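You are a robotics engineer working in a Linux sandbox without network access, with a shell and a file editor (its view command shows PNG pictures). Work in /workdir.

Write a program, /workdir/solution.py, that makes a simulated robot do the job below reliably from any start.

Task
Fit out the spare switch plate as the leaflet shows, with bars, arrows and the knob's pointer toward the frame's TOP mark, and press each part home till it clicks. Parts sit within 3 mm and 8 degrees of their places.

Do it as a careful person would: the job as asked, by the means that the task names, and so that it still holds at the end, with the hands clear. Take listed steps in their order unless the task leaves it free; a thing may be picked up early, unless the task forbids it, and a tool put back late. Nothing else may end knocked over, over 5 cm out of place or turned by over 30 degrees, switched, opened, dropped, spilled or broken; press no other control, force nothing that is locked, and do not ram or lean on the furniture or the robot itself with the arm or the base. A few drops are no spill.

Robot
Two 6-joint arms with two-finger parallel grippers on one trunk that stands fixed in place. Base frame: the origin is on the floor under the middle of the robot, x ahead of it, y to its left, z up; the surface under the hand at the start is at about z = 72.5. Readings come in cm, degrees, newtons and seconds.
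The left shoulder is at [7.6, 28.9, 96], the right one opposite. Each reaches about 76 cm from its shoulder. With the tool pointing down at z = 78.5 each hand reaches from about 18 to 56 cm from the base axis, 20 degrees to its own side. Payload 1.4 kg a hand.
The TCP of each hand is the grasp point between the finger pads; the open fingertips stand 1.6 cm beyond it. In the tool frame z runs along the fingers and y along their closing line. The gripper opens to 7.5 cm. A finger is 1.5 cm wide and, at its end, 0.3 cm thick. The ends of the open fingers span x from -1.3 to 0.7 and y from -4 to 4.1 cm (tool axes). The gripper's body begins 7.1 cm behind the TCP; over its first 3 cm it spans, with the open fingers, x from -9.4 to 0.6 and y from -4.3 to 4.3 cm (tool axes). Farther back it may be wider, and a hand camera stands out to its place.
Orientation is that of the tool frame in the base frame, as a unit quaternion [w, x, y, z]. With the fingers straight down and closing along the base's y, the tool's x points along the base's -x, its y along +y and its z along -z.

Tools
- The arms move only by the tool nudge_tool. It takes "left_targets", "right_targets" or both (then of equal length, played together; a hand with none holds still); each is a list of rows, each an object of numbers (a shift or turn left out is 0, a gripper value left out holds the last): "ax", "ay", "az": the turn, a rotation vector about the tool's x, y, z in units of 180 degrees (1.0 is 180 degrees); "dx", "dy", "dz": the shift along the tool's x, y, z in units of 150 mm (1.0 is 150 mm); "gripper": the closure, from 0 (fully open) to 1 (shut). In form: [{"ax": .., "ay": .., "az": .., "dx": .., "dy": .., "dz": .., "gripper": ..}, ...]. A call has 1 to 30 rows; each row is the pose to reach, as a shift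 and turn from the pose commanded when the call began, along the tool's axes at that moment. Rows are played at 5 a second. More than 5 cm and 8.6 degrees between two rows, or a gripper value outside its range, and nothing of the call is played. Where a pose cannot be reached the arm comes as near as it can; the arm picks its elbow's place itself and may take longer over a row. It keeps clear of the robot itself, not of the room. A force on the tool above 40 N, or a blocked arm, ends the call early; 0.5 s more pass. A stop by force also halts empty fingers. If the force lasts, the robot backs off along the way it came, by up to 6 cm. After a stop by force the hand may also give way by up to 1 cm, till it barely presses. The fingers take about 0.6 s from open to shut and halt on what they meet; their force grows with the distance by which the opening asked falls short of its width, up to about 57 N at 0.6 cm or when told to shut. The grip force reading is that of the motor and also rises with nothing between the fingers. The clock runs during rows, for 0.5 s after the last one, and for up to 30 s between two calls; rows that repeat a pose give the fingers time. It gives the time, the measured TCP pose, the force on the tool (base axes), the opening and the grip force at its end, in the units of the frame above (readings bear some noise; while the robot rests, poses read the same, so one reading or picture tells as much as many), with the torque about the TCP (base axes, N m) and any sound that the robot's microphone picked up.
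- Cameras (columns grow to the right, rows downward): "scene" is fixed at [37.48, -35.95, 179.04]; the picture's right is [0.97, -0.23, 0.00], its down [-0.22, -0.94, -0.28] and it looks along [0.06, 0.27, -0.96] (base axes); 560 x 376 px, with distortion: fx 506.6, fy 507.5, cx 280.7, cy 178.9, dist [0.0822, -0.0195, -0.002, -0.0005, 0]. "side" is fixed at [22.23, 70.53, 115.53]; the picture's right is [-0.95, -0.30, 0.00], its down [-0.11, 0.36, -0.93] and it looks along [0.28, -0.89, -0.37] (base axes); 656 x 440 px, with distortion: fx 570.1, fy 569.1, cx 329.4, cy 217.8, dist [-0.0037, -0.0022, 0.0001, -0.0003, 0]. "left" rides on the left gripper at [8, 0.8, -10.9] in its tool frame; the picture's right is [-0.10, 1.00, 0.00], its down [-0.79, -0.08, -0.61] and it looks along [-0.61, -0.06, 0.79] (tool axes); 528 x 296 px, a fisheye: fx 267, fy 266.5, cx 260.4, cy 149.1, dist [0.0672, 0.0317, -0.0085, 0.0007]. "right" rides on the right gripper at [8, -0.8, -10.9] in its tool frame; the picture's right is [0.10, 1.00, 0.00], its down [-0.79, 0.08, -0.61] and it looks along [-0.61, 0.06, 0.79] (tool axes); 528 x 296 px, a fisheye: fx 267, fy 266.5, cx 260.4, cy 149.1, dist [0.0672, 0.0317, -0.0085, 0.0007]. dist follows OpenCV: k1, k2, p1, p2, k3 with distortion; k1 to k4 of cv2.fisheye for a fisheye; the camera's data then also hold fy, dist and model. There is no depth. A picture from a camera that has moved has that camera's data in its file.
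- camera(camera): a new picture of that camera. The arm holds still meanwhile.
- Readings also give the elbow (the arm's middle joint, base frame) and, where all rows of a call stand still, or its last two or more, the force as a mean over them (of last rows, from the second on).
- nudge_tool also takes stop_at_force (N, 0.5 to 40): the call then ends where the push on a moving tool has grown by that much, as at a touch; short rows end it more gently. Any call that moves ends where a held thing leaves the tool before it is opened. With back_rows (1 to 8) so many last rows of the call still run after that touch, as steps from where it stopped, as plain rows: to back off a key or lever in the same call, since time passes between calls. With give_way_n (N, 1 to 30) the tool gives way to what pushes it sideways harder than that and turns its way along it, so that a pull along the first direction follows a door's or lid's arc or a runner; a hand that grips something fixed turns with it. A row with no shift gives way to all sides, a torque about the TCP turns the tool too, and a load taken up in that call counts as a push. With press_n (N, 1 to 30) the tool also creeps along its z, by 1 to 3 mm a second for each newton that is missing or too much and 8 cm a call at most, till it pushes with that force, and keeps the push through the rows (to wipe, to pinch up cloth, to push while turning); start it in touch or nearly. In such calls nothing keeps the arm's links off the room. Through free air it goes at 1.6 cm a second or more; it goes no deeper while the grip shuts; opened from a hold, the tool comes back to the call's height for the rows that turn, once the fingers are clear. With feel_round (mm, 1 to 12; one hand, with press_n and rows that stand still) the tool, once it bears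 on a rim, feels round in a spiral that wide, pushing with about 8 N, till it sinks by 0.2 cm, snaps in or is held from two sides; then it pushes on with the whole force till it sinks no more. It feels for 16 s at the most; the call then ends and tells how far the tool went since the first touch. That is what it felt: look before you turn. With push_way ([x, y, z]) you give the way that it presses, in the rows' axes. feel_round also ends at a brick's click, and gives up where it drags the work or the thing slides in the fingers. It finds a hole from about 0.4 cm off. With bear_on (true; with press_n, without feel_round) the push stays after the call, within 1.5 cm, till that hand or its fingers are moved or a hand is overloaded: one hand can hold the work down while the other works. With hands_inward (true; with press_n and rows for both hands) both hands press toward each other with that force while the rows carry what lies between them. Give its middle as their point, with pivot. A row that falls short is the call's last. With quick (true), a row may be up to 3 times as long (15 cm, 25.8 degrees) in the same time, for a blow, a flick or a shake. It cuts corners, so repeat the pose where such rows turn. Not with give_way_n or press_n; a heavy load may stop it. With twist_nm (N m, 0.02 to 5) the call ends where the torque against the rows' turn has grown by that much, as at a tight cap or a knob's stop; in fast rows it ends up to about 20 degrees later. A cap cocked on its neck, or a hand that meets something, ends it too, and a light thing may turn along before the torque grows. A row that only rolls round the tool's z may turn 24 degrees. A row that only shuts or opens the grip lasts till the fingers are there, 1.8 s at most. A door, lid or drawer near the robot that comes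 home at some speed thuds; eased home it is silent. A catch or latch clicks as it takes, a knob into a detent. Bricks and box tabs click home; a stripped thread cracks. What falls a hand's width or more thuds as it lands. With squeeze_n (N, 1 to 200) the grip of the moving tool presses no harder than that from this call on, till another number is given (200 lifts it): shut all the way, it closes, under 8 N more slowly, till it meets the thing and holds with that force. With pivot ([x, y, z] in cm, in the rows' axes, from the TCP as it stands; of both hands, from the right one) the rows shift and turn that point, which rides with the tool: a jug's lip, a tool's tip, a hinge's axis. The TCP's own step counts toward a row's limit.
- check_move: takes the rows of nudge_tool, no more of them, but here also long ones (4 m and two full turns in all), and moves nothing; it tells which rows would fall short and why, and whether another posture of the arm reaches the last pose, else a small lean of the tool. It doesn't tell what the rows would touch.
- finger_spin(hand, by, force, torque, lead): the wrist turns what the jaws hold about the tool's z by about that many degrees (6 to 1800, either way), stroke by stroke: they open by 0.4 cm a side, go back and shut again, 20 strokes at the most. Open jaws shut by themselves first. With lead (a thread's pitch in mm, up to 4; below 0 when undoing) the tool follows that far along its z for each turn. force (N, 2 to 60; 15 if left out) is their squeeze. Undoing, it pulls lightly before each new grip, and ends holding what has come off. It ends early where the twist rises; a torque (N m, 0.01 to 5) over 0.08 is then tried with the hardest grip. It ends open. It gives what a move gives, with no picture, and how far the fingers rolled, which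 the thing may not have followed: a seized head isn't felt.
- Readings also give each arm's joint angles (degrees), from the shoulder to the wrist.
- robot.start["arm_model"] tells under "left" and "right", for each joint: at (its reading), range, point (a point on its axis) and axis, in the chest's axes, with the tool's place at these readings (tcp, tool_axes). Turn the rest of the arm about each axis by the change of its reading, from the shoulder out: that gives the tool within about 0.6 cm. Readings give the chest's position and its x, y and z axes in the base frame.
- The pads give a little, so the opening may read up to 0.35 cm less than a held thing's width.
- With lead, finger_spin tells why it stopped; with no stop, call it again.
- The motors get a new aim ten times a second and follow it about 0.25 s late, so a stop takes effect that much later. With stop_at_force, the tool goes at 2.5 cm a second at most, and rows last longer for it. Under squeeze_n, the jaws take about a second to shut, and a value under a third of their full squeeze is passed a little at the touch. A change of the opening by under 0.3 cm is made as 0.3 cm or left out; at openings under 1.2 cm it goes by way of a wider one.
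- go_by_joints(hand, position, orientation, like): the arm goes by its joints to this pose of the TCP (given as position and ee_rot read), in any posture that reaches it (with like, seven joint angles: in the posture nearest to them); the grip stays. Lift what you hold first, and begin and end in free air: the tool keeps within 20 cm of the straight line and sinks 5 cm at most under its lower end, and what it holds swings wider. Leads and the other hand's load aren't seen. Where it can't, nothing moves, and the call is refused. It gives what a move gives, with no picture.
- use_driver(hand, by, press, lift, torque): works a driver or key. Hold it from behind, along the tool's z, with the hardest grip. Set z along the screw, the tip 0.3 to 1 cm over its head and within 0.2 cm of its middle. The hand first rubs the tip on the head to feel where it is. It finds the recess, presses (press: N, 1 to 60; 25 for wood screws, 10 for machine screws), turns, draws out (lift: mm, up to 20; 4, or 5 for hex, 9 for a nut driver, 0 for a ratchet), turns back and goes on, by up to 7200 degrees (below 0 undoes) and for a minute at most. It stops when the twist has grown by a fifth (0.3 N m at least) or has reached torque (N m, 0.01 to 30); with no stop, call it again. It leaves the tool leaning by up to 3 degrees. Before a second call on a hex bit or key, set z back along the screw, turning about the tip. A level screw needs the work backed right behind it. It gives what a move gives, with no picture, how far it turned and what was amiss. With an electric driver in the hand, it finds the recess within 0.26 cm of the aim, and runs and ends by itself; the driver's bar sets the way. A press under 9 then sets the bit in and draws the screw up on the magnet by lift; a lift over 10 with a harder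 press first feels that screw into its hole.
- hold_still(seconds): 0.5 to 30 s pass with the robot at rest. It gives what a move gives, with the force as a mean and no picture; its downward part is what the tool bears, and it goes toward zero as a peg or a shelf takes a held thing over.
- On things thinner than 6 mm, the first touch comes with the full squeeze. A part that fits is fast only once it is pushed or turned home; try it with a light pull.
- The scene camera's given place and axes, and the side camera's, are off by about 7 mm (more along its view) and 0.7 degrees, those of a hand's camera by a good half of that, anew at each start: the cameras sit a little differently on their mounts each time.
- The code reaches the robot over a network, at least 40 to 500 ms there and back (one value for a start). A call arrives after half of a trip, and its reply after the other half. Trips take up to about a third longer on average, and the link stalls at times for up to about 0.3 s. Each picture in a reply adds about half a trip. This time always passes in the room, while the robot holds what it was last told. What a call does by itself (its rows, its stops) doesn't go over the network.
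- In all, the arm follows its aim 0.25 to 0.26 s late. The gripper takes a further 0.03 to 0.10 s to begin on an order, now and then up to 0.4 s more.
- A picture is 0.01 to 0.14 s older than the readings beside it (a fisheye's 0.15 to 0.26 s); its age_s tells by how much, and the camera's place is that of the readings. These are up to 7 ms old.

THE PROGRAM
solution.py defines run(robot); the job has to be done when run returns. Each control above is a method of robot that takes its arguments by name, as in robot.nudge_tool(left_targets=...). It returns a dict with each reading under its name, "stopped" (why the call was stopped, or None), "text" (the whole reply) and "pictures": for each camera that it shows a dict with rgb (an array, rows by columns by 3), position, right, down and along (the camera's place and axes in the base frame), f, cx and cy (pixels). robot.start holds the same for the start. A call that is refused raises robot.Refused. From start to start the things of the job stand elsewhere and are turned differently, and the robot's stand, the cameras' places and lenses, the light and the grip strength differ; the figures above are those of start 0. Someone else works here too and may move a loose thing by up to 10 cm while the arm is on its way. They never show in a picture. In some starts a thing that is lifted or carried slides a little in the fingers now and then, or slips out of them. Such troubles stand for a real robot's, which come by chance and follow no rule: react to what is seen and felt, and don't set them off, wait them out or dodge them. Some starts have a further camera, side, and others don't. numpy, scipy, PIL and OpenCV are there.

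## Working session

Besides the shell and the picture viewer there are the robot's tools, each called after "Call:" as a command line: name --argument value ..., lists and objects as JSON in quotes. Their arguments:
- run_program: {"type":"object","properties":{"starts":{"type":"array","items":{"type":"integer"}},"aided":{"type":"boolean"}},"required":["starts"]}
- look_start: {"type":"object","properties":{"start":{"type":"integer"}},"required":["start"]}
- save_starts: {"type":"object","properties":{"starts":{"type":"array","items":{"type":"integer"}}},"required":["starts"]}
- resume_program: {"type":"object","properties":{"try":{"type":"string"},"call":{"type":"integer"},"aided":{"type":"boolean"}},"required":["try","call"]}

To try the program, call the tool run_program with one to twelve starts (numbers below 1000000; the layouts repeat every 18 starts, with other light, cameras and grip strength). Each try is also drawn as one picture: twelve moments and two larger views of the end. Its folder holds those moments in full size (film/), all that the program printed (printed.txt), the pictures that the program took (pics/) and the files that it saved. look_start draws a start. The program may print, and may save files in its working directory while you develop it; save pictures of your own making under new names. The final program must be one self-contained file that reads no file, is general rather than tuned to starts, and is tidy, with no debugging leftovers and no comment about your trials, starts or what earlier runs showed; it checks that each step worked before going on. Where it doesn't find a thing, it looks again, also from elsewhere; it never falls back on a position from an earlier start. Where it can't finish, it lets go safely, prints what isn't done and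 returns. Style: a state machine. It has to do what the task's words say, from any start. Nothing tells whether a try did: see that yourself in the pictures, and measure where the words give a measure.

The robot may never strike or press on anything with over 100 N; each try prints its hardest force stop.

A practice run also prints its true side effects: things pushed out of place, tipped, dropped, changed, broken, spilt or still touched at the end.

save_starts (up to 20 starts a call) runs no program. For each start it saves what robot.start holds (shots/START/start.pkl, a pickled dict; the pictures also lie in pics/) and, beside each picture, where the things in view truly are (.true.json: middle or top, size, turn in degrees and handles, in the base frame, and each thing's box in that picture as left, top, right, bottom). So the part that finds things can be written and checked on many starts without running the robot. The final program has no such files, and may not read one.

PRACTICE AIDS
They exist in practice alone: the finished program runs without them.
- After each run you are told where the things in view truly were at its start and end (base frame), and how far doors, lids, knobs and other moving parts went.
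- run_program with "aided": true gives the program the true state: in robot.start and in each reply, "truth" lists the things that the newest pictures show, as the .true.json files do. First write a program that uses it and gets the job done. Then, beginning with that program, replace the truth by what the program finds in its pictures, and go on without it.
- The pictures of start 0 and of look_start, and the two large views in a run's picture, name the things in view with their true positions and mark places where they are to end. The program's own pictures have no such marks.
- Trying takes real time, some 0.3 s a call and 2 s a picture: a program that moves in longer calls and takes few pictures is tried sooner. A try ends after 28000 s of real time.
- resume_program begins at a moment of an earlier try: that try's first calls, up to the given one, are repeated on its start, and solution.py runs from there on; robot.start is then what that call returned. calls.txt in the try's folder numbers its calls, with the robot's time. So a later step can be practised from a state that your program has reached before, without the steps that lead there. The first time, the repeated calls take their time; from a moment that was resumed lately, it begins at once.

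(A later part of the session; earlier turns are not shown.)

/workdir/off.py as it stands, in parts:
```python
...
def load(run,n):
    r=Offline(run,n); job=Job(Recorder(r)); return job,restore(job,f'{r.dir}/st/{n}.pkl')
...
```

```bash
cd /workdir; cat src/p4.py; cat x/rec.py; cat tp.py t16.py off.py
```

```text
# ---------------------------------------------------------------- finding things in a picture

WORK_AREA = (22.0, 79.0, -58.0, 54.0)
ON_TABLE = sigmas(0.6, 0.6, 0.003, 0.02, 0.02, 8)
SUPPORTS = {'frame': FRAME_TOP, 'rest': 2.8, 'board': 1.68}
GROUNDS = [list(MATERIALS).index(material) for material in ('table', 'mat', 'wood')]
RANDOM = np.random.default_rng(0)
Find = collections.namedtuple('Find', 'merit body camera')


def score(view, shape, poses, odds):
    """Sum of the odds over the pixels that the shape covers, for each of many poses."""
    C = (inv(view.T) @ poses).astype(np.float32)
    X = xf(C, shape.spots.astype(np.float32))
    facing = np.maximum(inv(C)[:, :3, 3] @ shape.spot_normals.T - (shape.spots * shape.spot_normals).sum(1), 0)
    u, v = np.moveaxis(np.clip(view.project(X) + 0.5, 0, view.size - 1).astype(int), -1, 0)
    return (odds[shape.spot_materials, v, u] * facing * np.einsum('knc,knc->kn', X, X) ** -1.5).sum(1)


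def jog(poses, pivot, information, size, count):
    """So many copies of the poses, each moved by a random twist about a pivot."""
    twists = RANDOM.normal(size=(count, 6)) @ np.linalg.cholesky(np.linalg.inv(information)).T
    return pivot @ twist(size * twists) @ inv(pivot) @ poses[np.arange(count) % len(poses)]


def climb(rate, poses, pivot, information, kept=6):
    """The best rated of the poses, bettered by ever smaller random twists."""
    for size in (1, 0.7, 0.5, 0.3, 0.2, 0):
        rates = np.concatenate([rate(part) for part in np.array_split(poses, len(poses) // 500 + 1)])
        best = poses[np.argsort(-rates)[:kept]]
        poses = np.concatenate([best, jog(best, pivot, information, size, 30 * kept)])
    return best[0]


def seek(view, bodies, others, pivot, information):
    """The motion, among those that the information leaves likely, after which the bodies' edges best meet the picture's."""
    scene, still = [(body.shape, inv(view.T) @ body.T) for body in bodies + others], np.eye(4)[None]
    edges = [visible_edges(view, scene, i, 1.0) for i in range(len(bodies))]
    points = np.vstack([xf(body.T, body.shape.edge[index]) for body, (index, _) in zip(bodies, edges)])
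    if len(points) < 10:
        return still[0]
    some, normals = slice(None, None, len(points) // 200 + 1), np.vstack([normals for _, normals in edges])
    points, facing = points[some], (np.arctan2(*normals[some].T[::-1]) * 8 / np.pi).round().astype(int) % 8

    def rate(motions):
        u, v = np.moveaxis(np.clip(view.project(xf(inv(view.T) @ motions, points)) + 0.5, 0, view.size - 1).astype(int), -1, 0)
        return view.ridges[facing, v, u].mean(1)

    return climb(rate, np.concatenate([still, jog(still, pivot, information, 1.3, 4000)]), pivot, 16 * information, 24)


def judge(view, bodies, body):
    """How well the picture's colours bear a body out, and how well its marks stand out; both up to 1."""
    shape, scene = body.shape, [(b.shape, inv(view.T) @ b.T) for b in bodies]
    corners = view.pixels(xf(body.T, shape.edge))
    step = max(1, int(np.sqrt(np.ptp(corners, axis=0).prod()) / 60))
    low, high = np.clip([corners.min(0) - 4 * step, corners.max(0) + 5 * step], 0, view.size).astype(int)
    if (high - low).min() < 4:
        return -1.0, 0.0
    v, u = np.mgrid[low[1]:high[1]:step, low[0]:high[0]:step]
    _, owner, solid, material, _ = first_hits(scene, view.rays(np.c_[u.ravel(), v.ravel()]))
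    owner, solid, material = [hit.reshape(u.shape) for hit in (owner, solid, material)]
    shown, odds, tones = view.hidden[v, u] == 0, view.odds[:, v, u], view.tones[v, u]
    own = shown & (owner == bodies.index(body))
    if own.sum() < 20:
        return -1.0, 0.0

    def around(mask, width):
        return (cv2.dilate(mask.astype(np.uint8), np.ones((2 * width + 1,) * 2, np.uint8)) > 0) & ~mask

    plain, halo = own & (solid < shape.plain), shown & (owner < 0) & around(own, 3) & ~around(own, 1)
    areas = [(m, plain & (material == m)) for m in np.unique(material[plain])]
    cores = [odds[m][area & ~around(~area, 1)] for m, area in areas]
    agreement = sum(core.sum() / (len(core) + 1) ** 0.5 for core in cores) / (1 + sum(len(core) ** 0.5 for core in cores))
    spill = sum(np.maximum(odds[m][halo & around(area, 3)], 0).sum() for m, area in areas) / (halo.sum() + 10)
    contrasts = []
    for k in range(shape.plain, len(shape.solids)):
        mark = own & (solid == k)
        host = plain & around(mark, 3)
        if mark.any() and host.any():
            contrast = (tones[mark].mean(0) - np.median(tones[host], axis=0)) @ MARK_TONES[shape.solids[k][1]]
            contrasts.append(np.clip(contrast, -0.5, 1) * mark.sum() / (mark.sum() + 1))
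    return agreement - spill, np.mean(contrasts) if contrasts else 0.5


MARK_TONES = {'hole': (-0.5, -1.5, -1.5), 'grey': (0.6, 0.6, 0.6), 'white': (0.5, 0.5, 0.5),
              'red': (2, -2, 0), 'yellow': (1, 1, -2), 'blue': (-2, 0, 2)}


def merit(view, bodies, body):
    """One figure for a fitted body: about 1 for the right thing in the right pose."""
    agreement, marks = judge(view, bodies, body)
    return 0.4 * agreement + 0.6 * body.match ** 2 + 0.2 * marks - 0.1


def blobs(view, odds, name, area, count):
    """Places on the table where the thing's telling material gathers."""
    shape = SHAPES[name]
    solid = shape.solids[1 if name.endswith(('switch', 'rocker', 'socket', 'regulator')) else 0]
    size = 0.3 * np.sqrt(np.ptp(solid[0], axis=0)[:2].prod()) if shape.radius < 5 else 2.5
    grid = np.moveaxis(np.mgrid[area[0] - 3:area[1] + 3:0.25, area[2] - 3:area[3] + 3:0.25], 0, -1)
    height = np.full(grid.shape[:2] + (1,), TABLE + min(shape.high[2], 2.5))
    pixels = view.pixels(np.concatenate([grid, height], -1)).astype(np.float32)
    flat, bare = [cv2.remap(np.maximum(odds[materials].max(0), 0), pixels, None, cv2.INTER_LINEAR)
                  for materials in ([list(MATERIALS).index(solid[1])], GROUNDS)]
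    blob = cv2.GaussianBlur(flat, (0, 0), 4 * size) - 0.9 * cv2.GaussianBlur(flat, (0, 0), 9 * size)
    blob *= np.minimum(1, 0.05 + 4 * cv2.GaussianBlur(bare, (0, 0), 4 * size + 5))
    peak = (blob == cv2.dilate(blob, np.ones((9, 9)))) & (blob > 0.02)
    peak[:12], peak[-12:], peak[:, :12], peak[:, -12:] = False, False, False, False
    return grid[peak][np.argsort(-blob[peak])[:count]]


def ground(points, things):
    """Height of what a thing lies on at each of these points."""
    z = np.full(len(points), TABLE)
    for name, height in SUPPORTS.items():
        if name in things:
            local = xf(inv(things[name]), np.c_[points[:, :2], z])
            z[(np.abs(local[:, :2]) < SHAPES[name].high[:2]).all(1)] = TABLE + height
    return z


def at_rest(shape, T):
    """The pose on the table into which a shape falls when it is let go."""
    rests = (shape.rests[:, None] @ shape.twins).reshape(-1, 4, 4)
    rest = rests[np.argmax(rests[:, 2, :3] @ T[2, :3])]
    centre = xf(T, shape.centre)
    T = about(centre, align(T[:3, :3] @ rest[2, :3], UP)) @ T
    return shift(z=TABLE + xf(rest, shape.centre)[2] - centre[2]) @ T


def backdrop(view, things, name):
    """The other things as bodies, and the colour odds without what these account for."""
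    others = [Body(SHAPES[other], T, measured=False) for other, T in things.items() if other != name]
    odds = view.odds.copy()
    for other in others:
        covered = view.outline(other.shape, other.T, 1) > 0
        for m in set(other.shape.materials) - set(GROUNDS):
            odds[m][covered] = np.minimum(odds[m][covered], 0)
    return others, odds


def best_turn(view, body, others, trust=0.2):
    """Fits a body, and tries the turns that leave its outline alike, trusting the given one. Gives the best Find."""
    expected, slack = view.T, None if view.prior is None or body.held else view.prior / 4
    fit(view, others + [body], slack, (4, 2.5, 1.5))
    if len(body.shape.turns) > len(body.shape.twins):
        turned = [body.moved(body.T, angle) for angle in body.shape.turns]
        body = max(turned, key=lambda option: sum(judge(view, others + [option], option)) + trust * (option is turned[0]))
        guess, view.T = view.T, expected
        fit(view, others + [body], slack, (2, 1.5), guess)
    find, view.T = Find(merit(view, others + [body], body), body, view.T), expected
    return find


def best_fit(view, body, others, odds, information):
    """The best Find of a body from where it is expected, and from where its edges and its colours lead."""
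    tinted = climb(lambda poses: score(view, body.shape, poses, odds), jog(body.T[None], body.pivot, information, 1.5, 1000),
                   body.pivot, 4 * information)
    guesses = body.T, seek(view, [body], others, body.pivot, information) @ body.T, tinted
    return max((best_turn(view, body.moved(T), others) for T in guesses), key=lambda find: find.merit)


def identify(view, name, place, things, others, odds, any_side):
    """The Find of a thing, if it were what lies at this place."""
    shape, found = SHAPES[name], []
    step = 0.7 if shape.radius < 5 else 1.5
    points = place + step * np.array([p for p in itertools.product(range(-2, 3), repeat=2) if np.hypot(*p) < 2.3])
    points = np.c_[points, ground(points, things)]
    for k, rest in enumerate(shape.rests if any_side and shape.radius < 5 else shape.rests[:1]):
        poses = pose(p=points)[:, None] @ turn('z', np.arange(0, 360, 20 if shape.radius < 5 else 8)) @ rest
        T = climb(lambda options: score(view, shape, options, odds), poses.reshape(-1, 4, 4), shift(*place, TABLE),
                  sigmas(step / 2, step / 2, 1e-4, 1e-3, 1e-3, 30 / shape.radius))
        for angle in (0, np.pi)[:1 + (abs(rest[2, 2]) < 0.5)]:
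            find = best_turn(view, Body(shape, about(xf(T, shape.centre), rot(angle * UP)) @ T, ON_TABLE), others, 0)
            found.append(find._replace(merit=find.merit - 0.03 * (k > 0)))
    return max(found, key=lambda find: find.merit)


def locate(view, names, things, area=WORK_AREA, any_side=False):
    """Searches a picture for those of the named things that are not known yet, the large ones first."""
    for group in SEARCH_ORDER:
        wanted = [name for name in group if name.replace('full ', '') in set(names) - set(things)]
        if not wanted:
            continue
        others, odds = backdrop(view, things, None)
        places, options = [], {}
        for name in wanted:
            for place in blobs(view, odds, name, area, len(wanted) + 2):
                near = [k for k, other in enumerate(places) if np.linalg.norm(other - place) < 2.2] + [len(places)]
                places.append(place)
                options.setdefault((name, near[0]), identify(view, name, place, things, others, odds, any_side))
        gains = np.array([[max(options.get((name, k), (0,))[0] - FOUND, 0) for k in range(len(places))] for name in wanted])
        for i, k in zip(*linear_sum_assignment(-gains)):
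            if gains[i, k] > 0:
                things[wanted[i].replace('full ', '')] = options[wanted[i], k].body.T
                LOG.append((wanted[i], gains[i, k] + FOUND))
                if wanted[i] == 'full rest':
                    things['cover'] = things['rest'] @ shift(z=SUPPORTS['rest'])


SEARCH_ORDER = [('full rest',), ('frame',), ('rest',), ('cover',), ('full board',), ('board',), ('guard',),
                ('blue switch', 'blue rocker'), ('yellow switch', 'yellow rocker'), ('red switch', 'red rocker'),
                ('socket', 'regulator', 'blank', 'knob')]
THINGS = ['frame', 'rest', 'board', *LEAFLET]
FOUND, STILL_THERE, OUTLINED = 0.5, 0.33, 0.45
LOG = []

import pickle, time, os
np.set_printoptions(precision=2,suppress=True,linewidth=200)
S6=np.array([1,1,1,57.3,57.3,57.3])
def flush():
    rc=[l for l in LOG if l[0]=='recheck']
    if rc: print('    recheck',' '.join(f'{l[1]}:{l[2]}/{l[3]}' for l in sorted(rc,key=lambda l:l[2])[:4]))
    for l in LOG:
        if l[0]!='recheck': print('   ',*l)
    LOG.clear()
def say(*a): flush(); print(*a)
class Recorder:
    """dev only"""
    def __init__(s,robot): s.r=robot; s.start=robot.start; s.Refused=robot.Refused; s.n=0; s.log=[]; s.t=robot.start['t']
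    def __getattr__(s,n):
        def call(**kw):
            r=getattr(s.r,n)(**kw); s.n+=1; s.log.append((n,kw,{k:v for k,v in r.items() if k!='pictures'})); s.t=r.get('t',s.t)
            odd={k:v for k,v in r.items() if k not in('t','pictures','text','stopped') and not k.startswith(('left_','right_','chest')) and 'joints allow' not in k and k!='stops so far'}
            if odd and n!='camera': LOG.append(('ODD',s.n,odd))
            return r
        return call
    def save(s): pickle.dump(s.log,open('rec.pkl','wb'))
def bright(img): return (np.clip(img[...,::-1]/255*1.4,0,1)**.75*255).astype(np.uint8)
def overlay(view,items,scale=2):
    im=cv2.resize(bright(view.image),None,fx=scale,fy=scale,interpolation=cv2.INTER_CUBIC); scene=[(s,inv(view.T)@T) for s,T in items]
    for i,(sh,T) in enumerate(scene):
        idx,n=visible_edges(view,scene,i,.3)
        for u in view.project(xf(T,sh.edge[idx])): cv2.circle(im,tuple(np.round(((u+.5)*scale-.5)*8).astype(int)),5,(0,255,0) if i==0 else (0,0,255),-1,cv2.LINE_AA,3)
    return im
_refine=Bench.refine
def refine(s,arm,view,bodies,*a,**k):
    g=_refine(s,arm,view,bodies,*a,**k); cv2.imwrite(f'o{s.robot.n:04d}.jpg',overlay(view,[(b.shape,b.T) for b in bodies])[:470,150:900]); return g
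Bench.refine=refine
_hv=Bench.hand_view
def hand_view(s,arm): s.last=_hv(s,arm); return s.last
Bench.hand_view=hand_view
_mh=Bench.measure_held
def measure_held(s):
    try: return _mh(s)
    finally: cv2.imwrite(f'o{s.robot.n:04d}.jpg',overlay(s.last,[(SHAPES[s.held.name],s.held.arm.tool@s.held.T)])[:470,150:900])
Bench.measure_held=measure_held
def keep(job,state):
    b=job.bench; h=b.held and (b.held.arm.hand,)+tuple(b.held[1:]); os.makedirs('st',exist_ok=True)
    pickle.dump(dict(things=b.things,seated=b.seated,tc=b.table_colours,se=b.scene_error,rig=b.rig.__dict__,held=h,aims={k:a.aim for k,a in b.arms.items()},n=b.robot.n,state=state,
        name=job.name,arm=job.arm and job.arm.hand,way=job.way,counts=job.counts,shunned=[tuple(p) for p in job.shunned]),open(f'st/{b.robot.n}.pkl','wb'))
def restore(job,path):
    d=pickle.load(open(path,'rb')); b=job.bench; b.things.update(d['things']); b.seated,b.table_colours,b.scene_error=d['seated'],d['tc'],d['se']; b.rig.__dict__.update(d['rig'])
    h=d['held']; b.held=h and Held(b.arms[h[0]],*h[1:]); b.robot.n=d['n']
    for k,a in b.arms.items(): a.aim=d['aims'][k]
    job.name,job.arm,job.way,job.counts,job.shunned=d['name'],b.arms.get(d['arm']),d['way'],d['counts'],[Pick(*p) for p in d['shunned']]
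    if job.name and h: job.plan=Plan(b.rig,job.name,b.things)
    return getattr(job,d['state'])
def werr(A,B):
    """B relative to A in world axes"""
    return np.r_[B[:3,3]-A[:3,3],np.degrees(rotvec(B[:3,:3]@A[:3,:3].T))]
class Stop(Exception): pass
CFG={}
def traced(name):
    f=getattr(Job,name)
    def g(s):
        say(f'[{s.bench.robot.n} t={s.bench.robot.t:.0f} cpu={time.process_time():.0f}] {s.name} {name}'); keep(s,name)
        if name=='recover':
            CFG['troubles']=CFG.get('troubles',99)-1
            if CFG['troubles']<0: raise Stop
        if (s.name,name)==CFG.get('until') or s.counts[name]>CFG.get('repeat',99): raise Stop
        try: return f(s)
        finally: flush()
    g.__name__=name; setattr(Job,name,g)
for _n in [n for n in vars(Job) if n[0]!='_' and callable(getattr(Job,n)) and getattr(Job,n).__code__.co_argcount==1 and n not in ('offset','lies_on_table','misplaced','clicked') and not isinstance(vars(Job)[n],property)]: traced(_n)
import builtins,re
LINES=[]
AB=dict(calibrate='CAL',choose='',survey='sv',sweep='SWEEP',look='lk',grasp='gr',fetch='FETCH',carry='ca',set_down='sd',gauge='ga',insert='in',press='pr',check='ck',recover='RECOVER',finish='FIN')
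def summary(lines,every=False):
    out=[]; cur=None; line=''
    plain=lambda line: re.fullmatch(r' (sv lk gr ca( sd lk gr ca)?( ga)? in pr \* ck|CAL.0.)',line.split(':',1)[1])
    for l in lines:
        m=re.match(r'\[(\d+) t=(\d+) cpu=(\d+)\] (.*) (\w+)$',l)
        if m:
            n,t,cpu,name,st=m.groups()
            if st=='choose': continue
            if name!=cur:
                if line and (every or not plain(line)): out.append(line)
                cur=name; line=f'{name} @{n}:'
            a=AB.get(st,st); line+=' '+a+(f'({n})' if a.isupper() or line.split().count(a)>=1+(st in('look','grasp','carry')) else '')
        elif l.startswith('    ODD'): line+=' *' if "'snap'" in l else '' if 'left the tool' in l else ' {'+l.strip()[4:70]+'}'
        elif not l.startswith(' '): line+=' <'+l.strip().replace('; the commanded pose is now the measured one','')[:90]+'>'
    return '\n'.join(out+[line])
def run(robot):
    global print
    print=lambda *a: LINES.append(' '.join(map(str,a)))
    robot=Recorder(robot); job=Job(robot)
    try: job.run(restore(job,'/workdir/runs/%s/st/%d.pkl'%CFG['resume']) if 'resume' in CFG else job.calibrate)
    except Stop: say('STOPPED')
    finally: flush(); robot.save(); open('log.txt','w').write('\n'.join(LINES)+'\n'); builtins.print(summary(LINES))
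import glob,sys,pickle,time
for f in sorted(glob.glob('/workdir/src/p*.py')): exec(compile(open(f).read(),f,'exec'))
L=pickle.load(open('layouts.pkl','rb')); rig=Rig()
L[7]['frame']=shift(48,17.7,TABLE)@turn('z',-90); L[9]['frame']=shift(48,7.7,TABLE)@turn('z',-90)
def desc(T): return '%d/%d'%(np.degrees(np.arcsin(-T[2,0])),np.degrees(np.arcsin(T[2,1])))
class R: start=pickle.load(open('shots/0/start.pkl','rb'))
def walk(n,th,verbose=False):
    out=f'{n}({th[n][0,3]:.0f},{th[n][1,3]:.0f})'; c=99
    for k in range(6):
        p=Plan(rig,n,th); g=p.first_grip(th[n])
        if g is None: out+=' NONE!'; break
        h,TT,G,w=g; sw=apart(TT,th[n]@G)[1]; c=min(c,leeway(rig.joints(h,TT))); D=p.destination(h,G,w)
        if not len(D): out+=' NODEST!'; break
        out+=f' {h[0]}{w:.1f}{"~%d"%sw if sw>1 else ""}[{desc(TT)}>{desc(D[-1]@G)}]'+(f'c{c:.0f}' if k==0 else '')
        if len(D)>1: break
        th[n]=at_rest(SHAPES[n],D[0])
    else: out+=' LOOP!'
    return out,c,k
if __name__=='__main__':
  for i in map(int,sys.argv[1:]):
    th=dict(L[i]); line=[]; t=time.time(); b=Bench(R); b.things=th; moves=0
    for n in LEAFLET:
        out,c,k=walk(n,th); moves+=k+1
        th[n]=seat_of(n,th)
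        try: b.fingertips(n)
        except Trouble: out+=' NOPRESS!'
        line+=[out] if '!' in out or '~' in out or c<8 or k>2 else []
    print(i,'frame',th['frame'][:2,3].round(0),round(time.time()-t),'s',moves,'moves',' | '.join(line),flush=True)
exec(open('tp.py').read().split("if __name__")[0]); np.set_printoptions(precision=1,suppress=True)
for i,n in ((2,'yellow switch'),(2,'blank'),(7,'knob'),(13,'red switch'),(11,'blue switch'),(15,'guard')):
    th=dict(L[i])
    for m in LEAFLET:
        if m==n: break
        th[m]=seat_of(m,th)
    for k in range(3):
        t=time.time(); p=Plan(rig,n,th); d=p.drag(th[n])
        if d is None: print(i,n,'none'); break
        th[n]=pose(p=d[2])@th[n]; o=walk(n,dict(th))[0]; print(i,n,d[0],joints(d[0],d[1]),d[2],o,round(time.time()-t))
        if '!' not in o: break
"""offline replay: job,state=load('015',114)"""
import glob,json,os,sys,pickle
for f in sorted(glob.glob('/workdir/src/p*.py'))+['/workdir/x/rec.py']: exec(compile(open(f).read(),f,'exec'))
os.makedirs('/tmp/off',exist_ok=True); os.chdir('/tmp/off')
def load_pic(f):
    d=json.load(open(f[:-4]+'.json')); d['rgb']=cv2.imread(f)[...,::-1].copy(); return d
class Offline:
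    class Refused(Exception): pass
    def __init__(s,run,n):
        s.dir=glob.glob(f'/workdir/runs/{run}*')[0]; s.log=pickle.load(open(s.dir+'/rec.pkl','rb'))
        s.base=min(int(os.path.basename(f)[:-4]) for f in glob.glob(s.dir+'/st/*.pkl'))
        cams=[i for i,e in enumerate(s.log) if e[0]=='camera']; files=sorted(glob.glob(s.dir+'/pics/*.png'),key=lambda f:int(os.path.basename(f).split('_')[0]))[-len(cams):]
        s.files=dict(zip(cams,files)); s.k=n-s.base; s.start=next(e[2] for e in s.log[:s.k][::-1]+s.log if 'left_position' in e[2])
    def nudge_tool(s,**kw):
        if s.k>=len(s.log): raise Stop
        if s.log[s.k][0]!='camera': s.k+=1
        return next(e[2] for e in s.log[:s.k][::-1] if 'left_position' in e[2])
    def camera(s,camera):
        while s.log[s.k][0]!='camera': s.k+=1
        s.k+=1; assert s.log[s.k-1][1]['camera']==camera; return {'pictures':{camera:load_pic(s.files[s.k-1])}}
def load(run,n):
    r=Offline(run,n); job=Job(Recorder(r)); return job,restore(job,f'{r.dir}/st/{n}.pkl')
def at(run,n):
    """job ready to take the picture of call n"""
    d=glob.glob(f'/workdir/runs/{run}*')[0]; m=max(k for k in (int(os.path.basename(f)[:-4]) for f in glob.glob(d+'/st/*.pkl')) if k<n)
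    job,_=load(run,m); r=job.bench.robot.r; r.k=n-1-r.base; job.bench.robot.n=n-1
    for a in job.bench.arms.values(): a.note(next(e[2] for e in r.log[:r.k][::-1]+[(0,0,r.start)] if 'left_position' in e[2])); a.aim=a.q
    return job,job.bench,job.bench.arms.get(r.log[r.k][1]['camera'])
def show(view,items,f='/workdir/v/o.jpg'): cv2.imwrite(f,overlay(view,items))
```

```bash
cd /workdir; cat t30.py; python3 t30.py '02[89]' cover rocker | cut -c1-220 | head -50; python3 - <<'E'
import pickle,numpy as np
L=pickle.load(open('/workdir/layouts.pkl','rb'))
for i,n in ((2,'yellow switch'),(2,'blank'),(7,'knob'),(13,'red switch'),(11,'blue switch'),(15,'guard')): print(i,n,L[i][n][:3,3].round(1))
E
```

```text
"""grip errors: planned grip against first measurement"""
import glob,re,sys,os
for d in sorted(glob.glob(f'/workdir/runs/{sys.argv[1]}*')):
    if not os.path.exists(d+'/log.txt'): continue
    L=open(d+'/log.txt').read().split('\n')
    for i,l in enumerate(L):
        m=re.match(r'\[(\d+) .*\] (.*) grasp$',l)
        if m and m.group(2).split()[-1] in sys.argv[2:]:
            blk=L[i+1:i+16]; g=lambda w:next((x.strip() for x in blk if x.strip().startswith(w)),'')
            if g('gripped'): print(d[-7:],m.group(1),m.group(2),re.sub(r'(\.\d)\d+ \[',r'\1 [',g('pick')[5:],1).split('] ')[0]+']',g('pick').split('[')[-1],'|',g('camera')[7:26],'|',g('gripped')[8:],'|',g('held').split('] ',1)[-1])
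start20 364 cover left 2.1 [ -1.16  67.36  48.5   55.72  -0.17 -93.71] -0.   -0.14 -0.99] | [ 0.02  0.02 -0.02  | [0.02 0.06 0.07] 2.05 | [-0.    0.04 -0.14 -0.56  0.4  -0.02] 2.05
start20 432 cover left 2.2 [ -3.89  38.63 100.44  29.42  -2.39 -87.07]  0.    0.28 -0.96] | [ 0.07 -0.03  0.23  | [-0.05  0.07  0.12] 2.09 | [ 0.06  0.06  0.08  5.08 -1.51  1.1 ] 2.02
start20 507 blue rocker right 2.1 [12.67 76.38 37.94 26.29  8.07 -6.71] -0.    0.61  0.79] | [-0.04 -0.02  0.01  | [ 0.04 -0.11 -0.02] 2.02 | [ 0.08  0.    0.09  0.04  4.01 -0.04] 2.02
start20 524 blue rocker left 4.4 [-39.12  48.02  92.56  38.77  -0.75 -66.91]  0.  0. -1.] | [-0.01  0.01 -0.06  | [-0.03 -0.   -0.08] 4.31 | [-0.04 -0.05 -0.    0.01  0.4  -0.29] 4.31
start20 620 blue rocker left 4.4 [-51.83  46.44  95.7   37.24  -0.94 100.71]  0.  0. -1.] | [-0.04  0.04 -0.14  | [ 0.03  0.02 -0.05] 4.31 | [-0.04 -0.07 -0.02  0.53  0.14 -0.13] 4.31
start21 292 cover left 2.2 [ -18.18   72.15   43.03   51.3     0.4  -111.03]  0.13  0.27 -0.95] | [-0.02  0.   -0.1   | [ 0.06 -0.03 -0.14] 2.08 | [-0.01  0.02 -0.02 -0.26  0.39  0.41] 2.08
start21 327 blue rocker right 2.1 [-5.1  60.48 66.42 20.43  1.42 -1.22]  0.    0.5  -0.87] | [ 0.05  0.04  0.02  | [ 0.08  0.   -0.1 ] 2.04 | [-0.02  0.13 -0.05 -0.73 -2.46 -0.49] 2.04
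start21 424 blue rocker left 4.4 [-52.9   48.94  93.32  39.87   8.45 100.15]  0.13  0.   -0.99] | [ 0.   -0.01  0.08  | [-0.08 -0.05  0.16] 4.32 | [-0.11 -0.05 -0.02  0.29  3.35  0.3 ] 4.32
start21 501 yellow rocker right 2.1 [ 5.82 74.66 35.46 44.97 -2.7   9.21]  0.    0.38 -0.92] | [ 0.    0.05  0.05  | [-0.15  0.    0.02] 0.0 | 
start21 515 yellow rocker right 2.1 [ 6.06 75.15 34.31 45.49 -3.11  9.83]  0.    0.38 -0.92] | [ 0.01  0.    0.02  | [-0.09  0.04 -0.01] 2.04 | [ 0.11  0.06  0.07  0.46  0.4  -0.03] 2.04
start21 557 red rocker right 4.4 [-12.14  78.34  38.53  50.61  30.56 108.28] -0.5   0.   -0.87] | [ 0.    0.01 -0.01  | [ 0.08 -0.02 -0.11] 4.76 | 
start21 569 red rocker right 2.1 [ 0.59 72.33 40.28 42.23 -1.2   5.01]  0.    0.38 -0.92] | [ 0.06  0.01  0.08  | [ 0.09 -0.03  0.1 ] 2.04 | [ 0.25  0.06  0.07 -0.62 -5.38 -1.36] 2.04
start21 586 red rocker right 4.4 [41.34 58.67 72.07 51.28  7.11 39.86] -0.13  0.   -0.99] | [ 0.   -0.02 -0.17  | [-0.06  0.08 -0.11] 4.32 | [ 0.03  0.07  0.03 -0.17  1.39 -0.19] 4.32
start23 334 cover left 2.2 [-31.27  72.18  41.02  54.81   7.05  64.58]  0.   -0.28 -0.96] | [ 0.01 -0.02 -0.02  | [ 0.08 -0.   -0.06] 2.1 | [-0.02 -0.01  0.02  0.44  1.32 -0.49] 2.1
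start23 370 blue rocker right 4.4 [ 10.67  72.04  39.78  64.68   5.05 -49.95] -0.13 -0.   -0.99] | [ 0.08  0.05  0.08  | [ 0.04 -0.06 -0.04] 4.3 | [ 0.06  0.01  0.04  0.22  1.59 -0.11] 4.3
start23 388 blue rocker left 4.4 [-51.85  45.85  97.29  39.06  -0.58  99.19] -0.  0. -1.] | [-0.01  0.   -0.01  | [-0.03  0.11 -0.1 ] 4.3 | [-0.06 -0.   -0.04 -0.34  0.99  0.29] 4.3
start23 430 yellow rocker right 4.4 [ 13.5   74.13  38.08  48.5   20.95 -43.14] -0.5  -0.   -0.87] | [ 0.02  0.04  0.03  | [0.01 0.12 0.11] 4.32 | [-0.01  0.    0.    0.17  0.56  0.44] 4.32
start23 471 red rocker right 4.4 [ 11.04  68.93  46.91  51.14  16.2  -47.04] -0.38 -0.   -0.92] | [ 0.05  0.03  0.09  | [-0.21 -0.09 -0.23] 4.3 | [-0.    0.    0.02  0.52  1.79 -0.63] 4.3
start24 341 cover left 2.2 [-23.36  64.8   54.97  41.08   1.41  79.9 ]  0.   -0.28 -0.96] | [-0.   -0.01 -0.03  | [ 0.09  0.13 -0.1 ] 2.08 | [-0.03  0.02 -0.1   0.63  1.53 -0.59] 2.08
start24 380 blue rocker right 4.4 [  6.41  76.64  33.01  68.    -6.62 -91.  ]  0.13  0.   -0.99] | [-0.08 -0.02 -0.1   | [-0.11 -0.05  0.03] 4.29 | [-0.02 -0.01  0.01  0.11  1.28 -0.43] 4.29
start24 399 blue rocker left 4.4 [-53.37  42.73 102.39  31.32  -1.13  95.17] -0.  0. -1.] | [ 0.   -0.02 -0.01  | [-0.    0.05  0.09] 4.32 | [-0.16  0.02 -0.09 -0.22  1.59  0.41] 4.32
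start24 440 yellow rocker right 2.1 [10.36 62.48 58.88 41.27  0.35  2.73]  0.    0.26 -0.97] | [ 0.05  0.02 -0.02  | [-0.01  0.03  0.02] 2.0 | [ 0.06  0.01  0.03  0.11 -0.34  0.68] 2.0
start24 478 red rocker right 4.4 [  4.31  77.31  28.62  72.53  15.94 -93.42] -0.26 -0.   -0.97] | [-0.03 -0.02 -0.11  | [-0.05  0.02 -0.13] 4.29 | [ 0.04 -0.01  0.05 -0.22  1.71  0.04] 4.29
start25 318 cover left 2.1 [-17.91  63.06  57.11  53.32   3.22  66.54] -0.    0.14 -0.99] | [ 0.08 -0.03 -0.05  | [-0.04  0.18 -0.22] 2.06 | [-0.   -0.01 -0.05  0.67  0.29 -0.36] 2.06
start25 356 blue rocker right 4.4 [-3.83 62.01 60.34 55.88 -1.48 78.29] -0.  0. -1.] | [ 0.11 -0.01  0.26  | [ 0.01 -0.05 -0.02] 4.32 | [ 0.05  0.04  0.03 -0.63  0.55  0.02] 4.32
start25 374 blue rocker left 4.4 [-53.56  54.05  80.78  45.75  -0.47  97.54]  0.  0. -1.] | [-0.03  0.01 -0.07  | [-0.01 -0.03 -0.06] 4.32 | [-0.   -0.07 -0.01  0.72  1.25  0.07] 4.32
start25 417 yellow rocker right 4.4 [ 18.3   67.98  48.74  61.74  -1.37 -79.44]  0.  0. -1.] | [ 0.06  0.    0.1   | [ 0.01 -0.06 -0.02] 4.32 | [ 0.01  0.    0.01  0.41  1.45 -0.36] 4.32
start25 434 yellow rocker left 4.4 [-53.82  53.53  81.84  45.35   0.1   96.13] -0.  0. -1.] | [-0.02 -0.   -0.06  | [ 0.06 -0.1  -0.14] 4.32 | [-0.02 -0.   -0.02 -0.39  1.38 -0.06] 4.32
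start25 477 red rocker right 4.4 [  4.16  60.56  62.36  54.75  21.04 -93.89] -0.38 -0.   -0.92] | [ 0.1   0.02  0.19  | [ 0.    0.06 -0.  ] 4.29 | [ 0.    0.03 -0.    0.34 -0.11 -0.2 ] 4.29
start37 353 cover right 2.1 [ 29.5   76.1   35.22  36.05   2.62 -62.18] -0.26  0.39 -0.88] | [-0.08 -0.04 -0.32  | [ 0.07 -0.05  0.16] 0.0 | 
2 yellow switch [75.7 21.3 73.4]
2 blank [71.4  8.  73.4]
7 knob [70.7  3.7 72.5]
13 red switch [67.6  5.7 73.4]
11 blue switch [ 68.9 -11.9  73.4]
15 guard [ 67.2 -20.8  72.6]/workdir/t30.py:10: DeprecationWarning: 'count' is passed as positional argument
  if g('gripped'): print(d[-7:],m.group(1),m.group(2),re.sub(r'(\.\d)\d+ \[',r'\1 [',g('pick')[5:],1).split('] ')[0]+']',g('pick').split('[')[-1],'|',g('camera')[7:26],'|',g('gripped')[8:],'|',g('held').split('] ',1)[-1])
```

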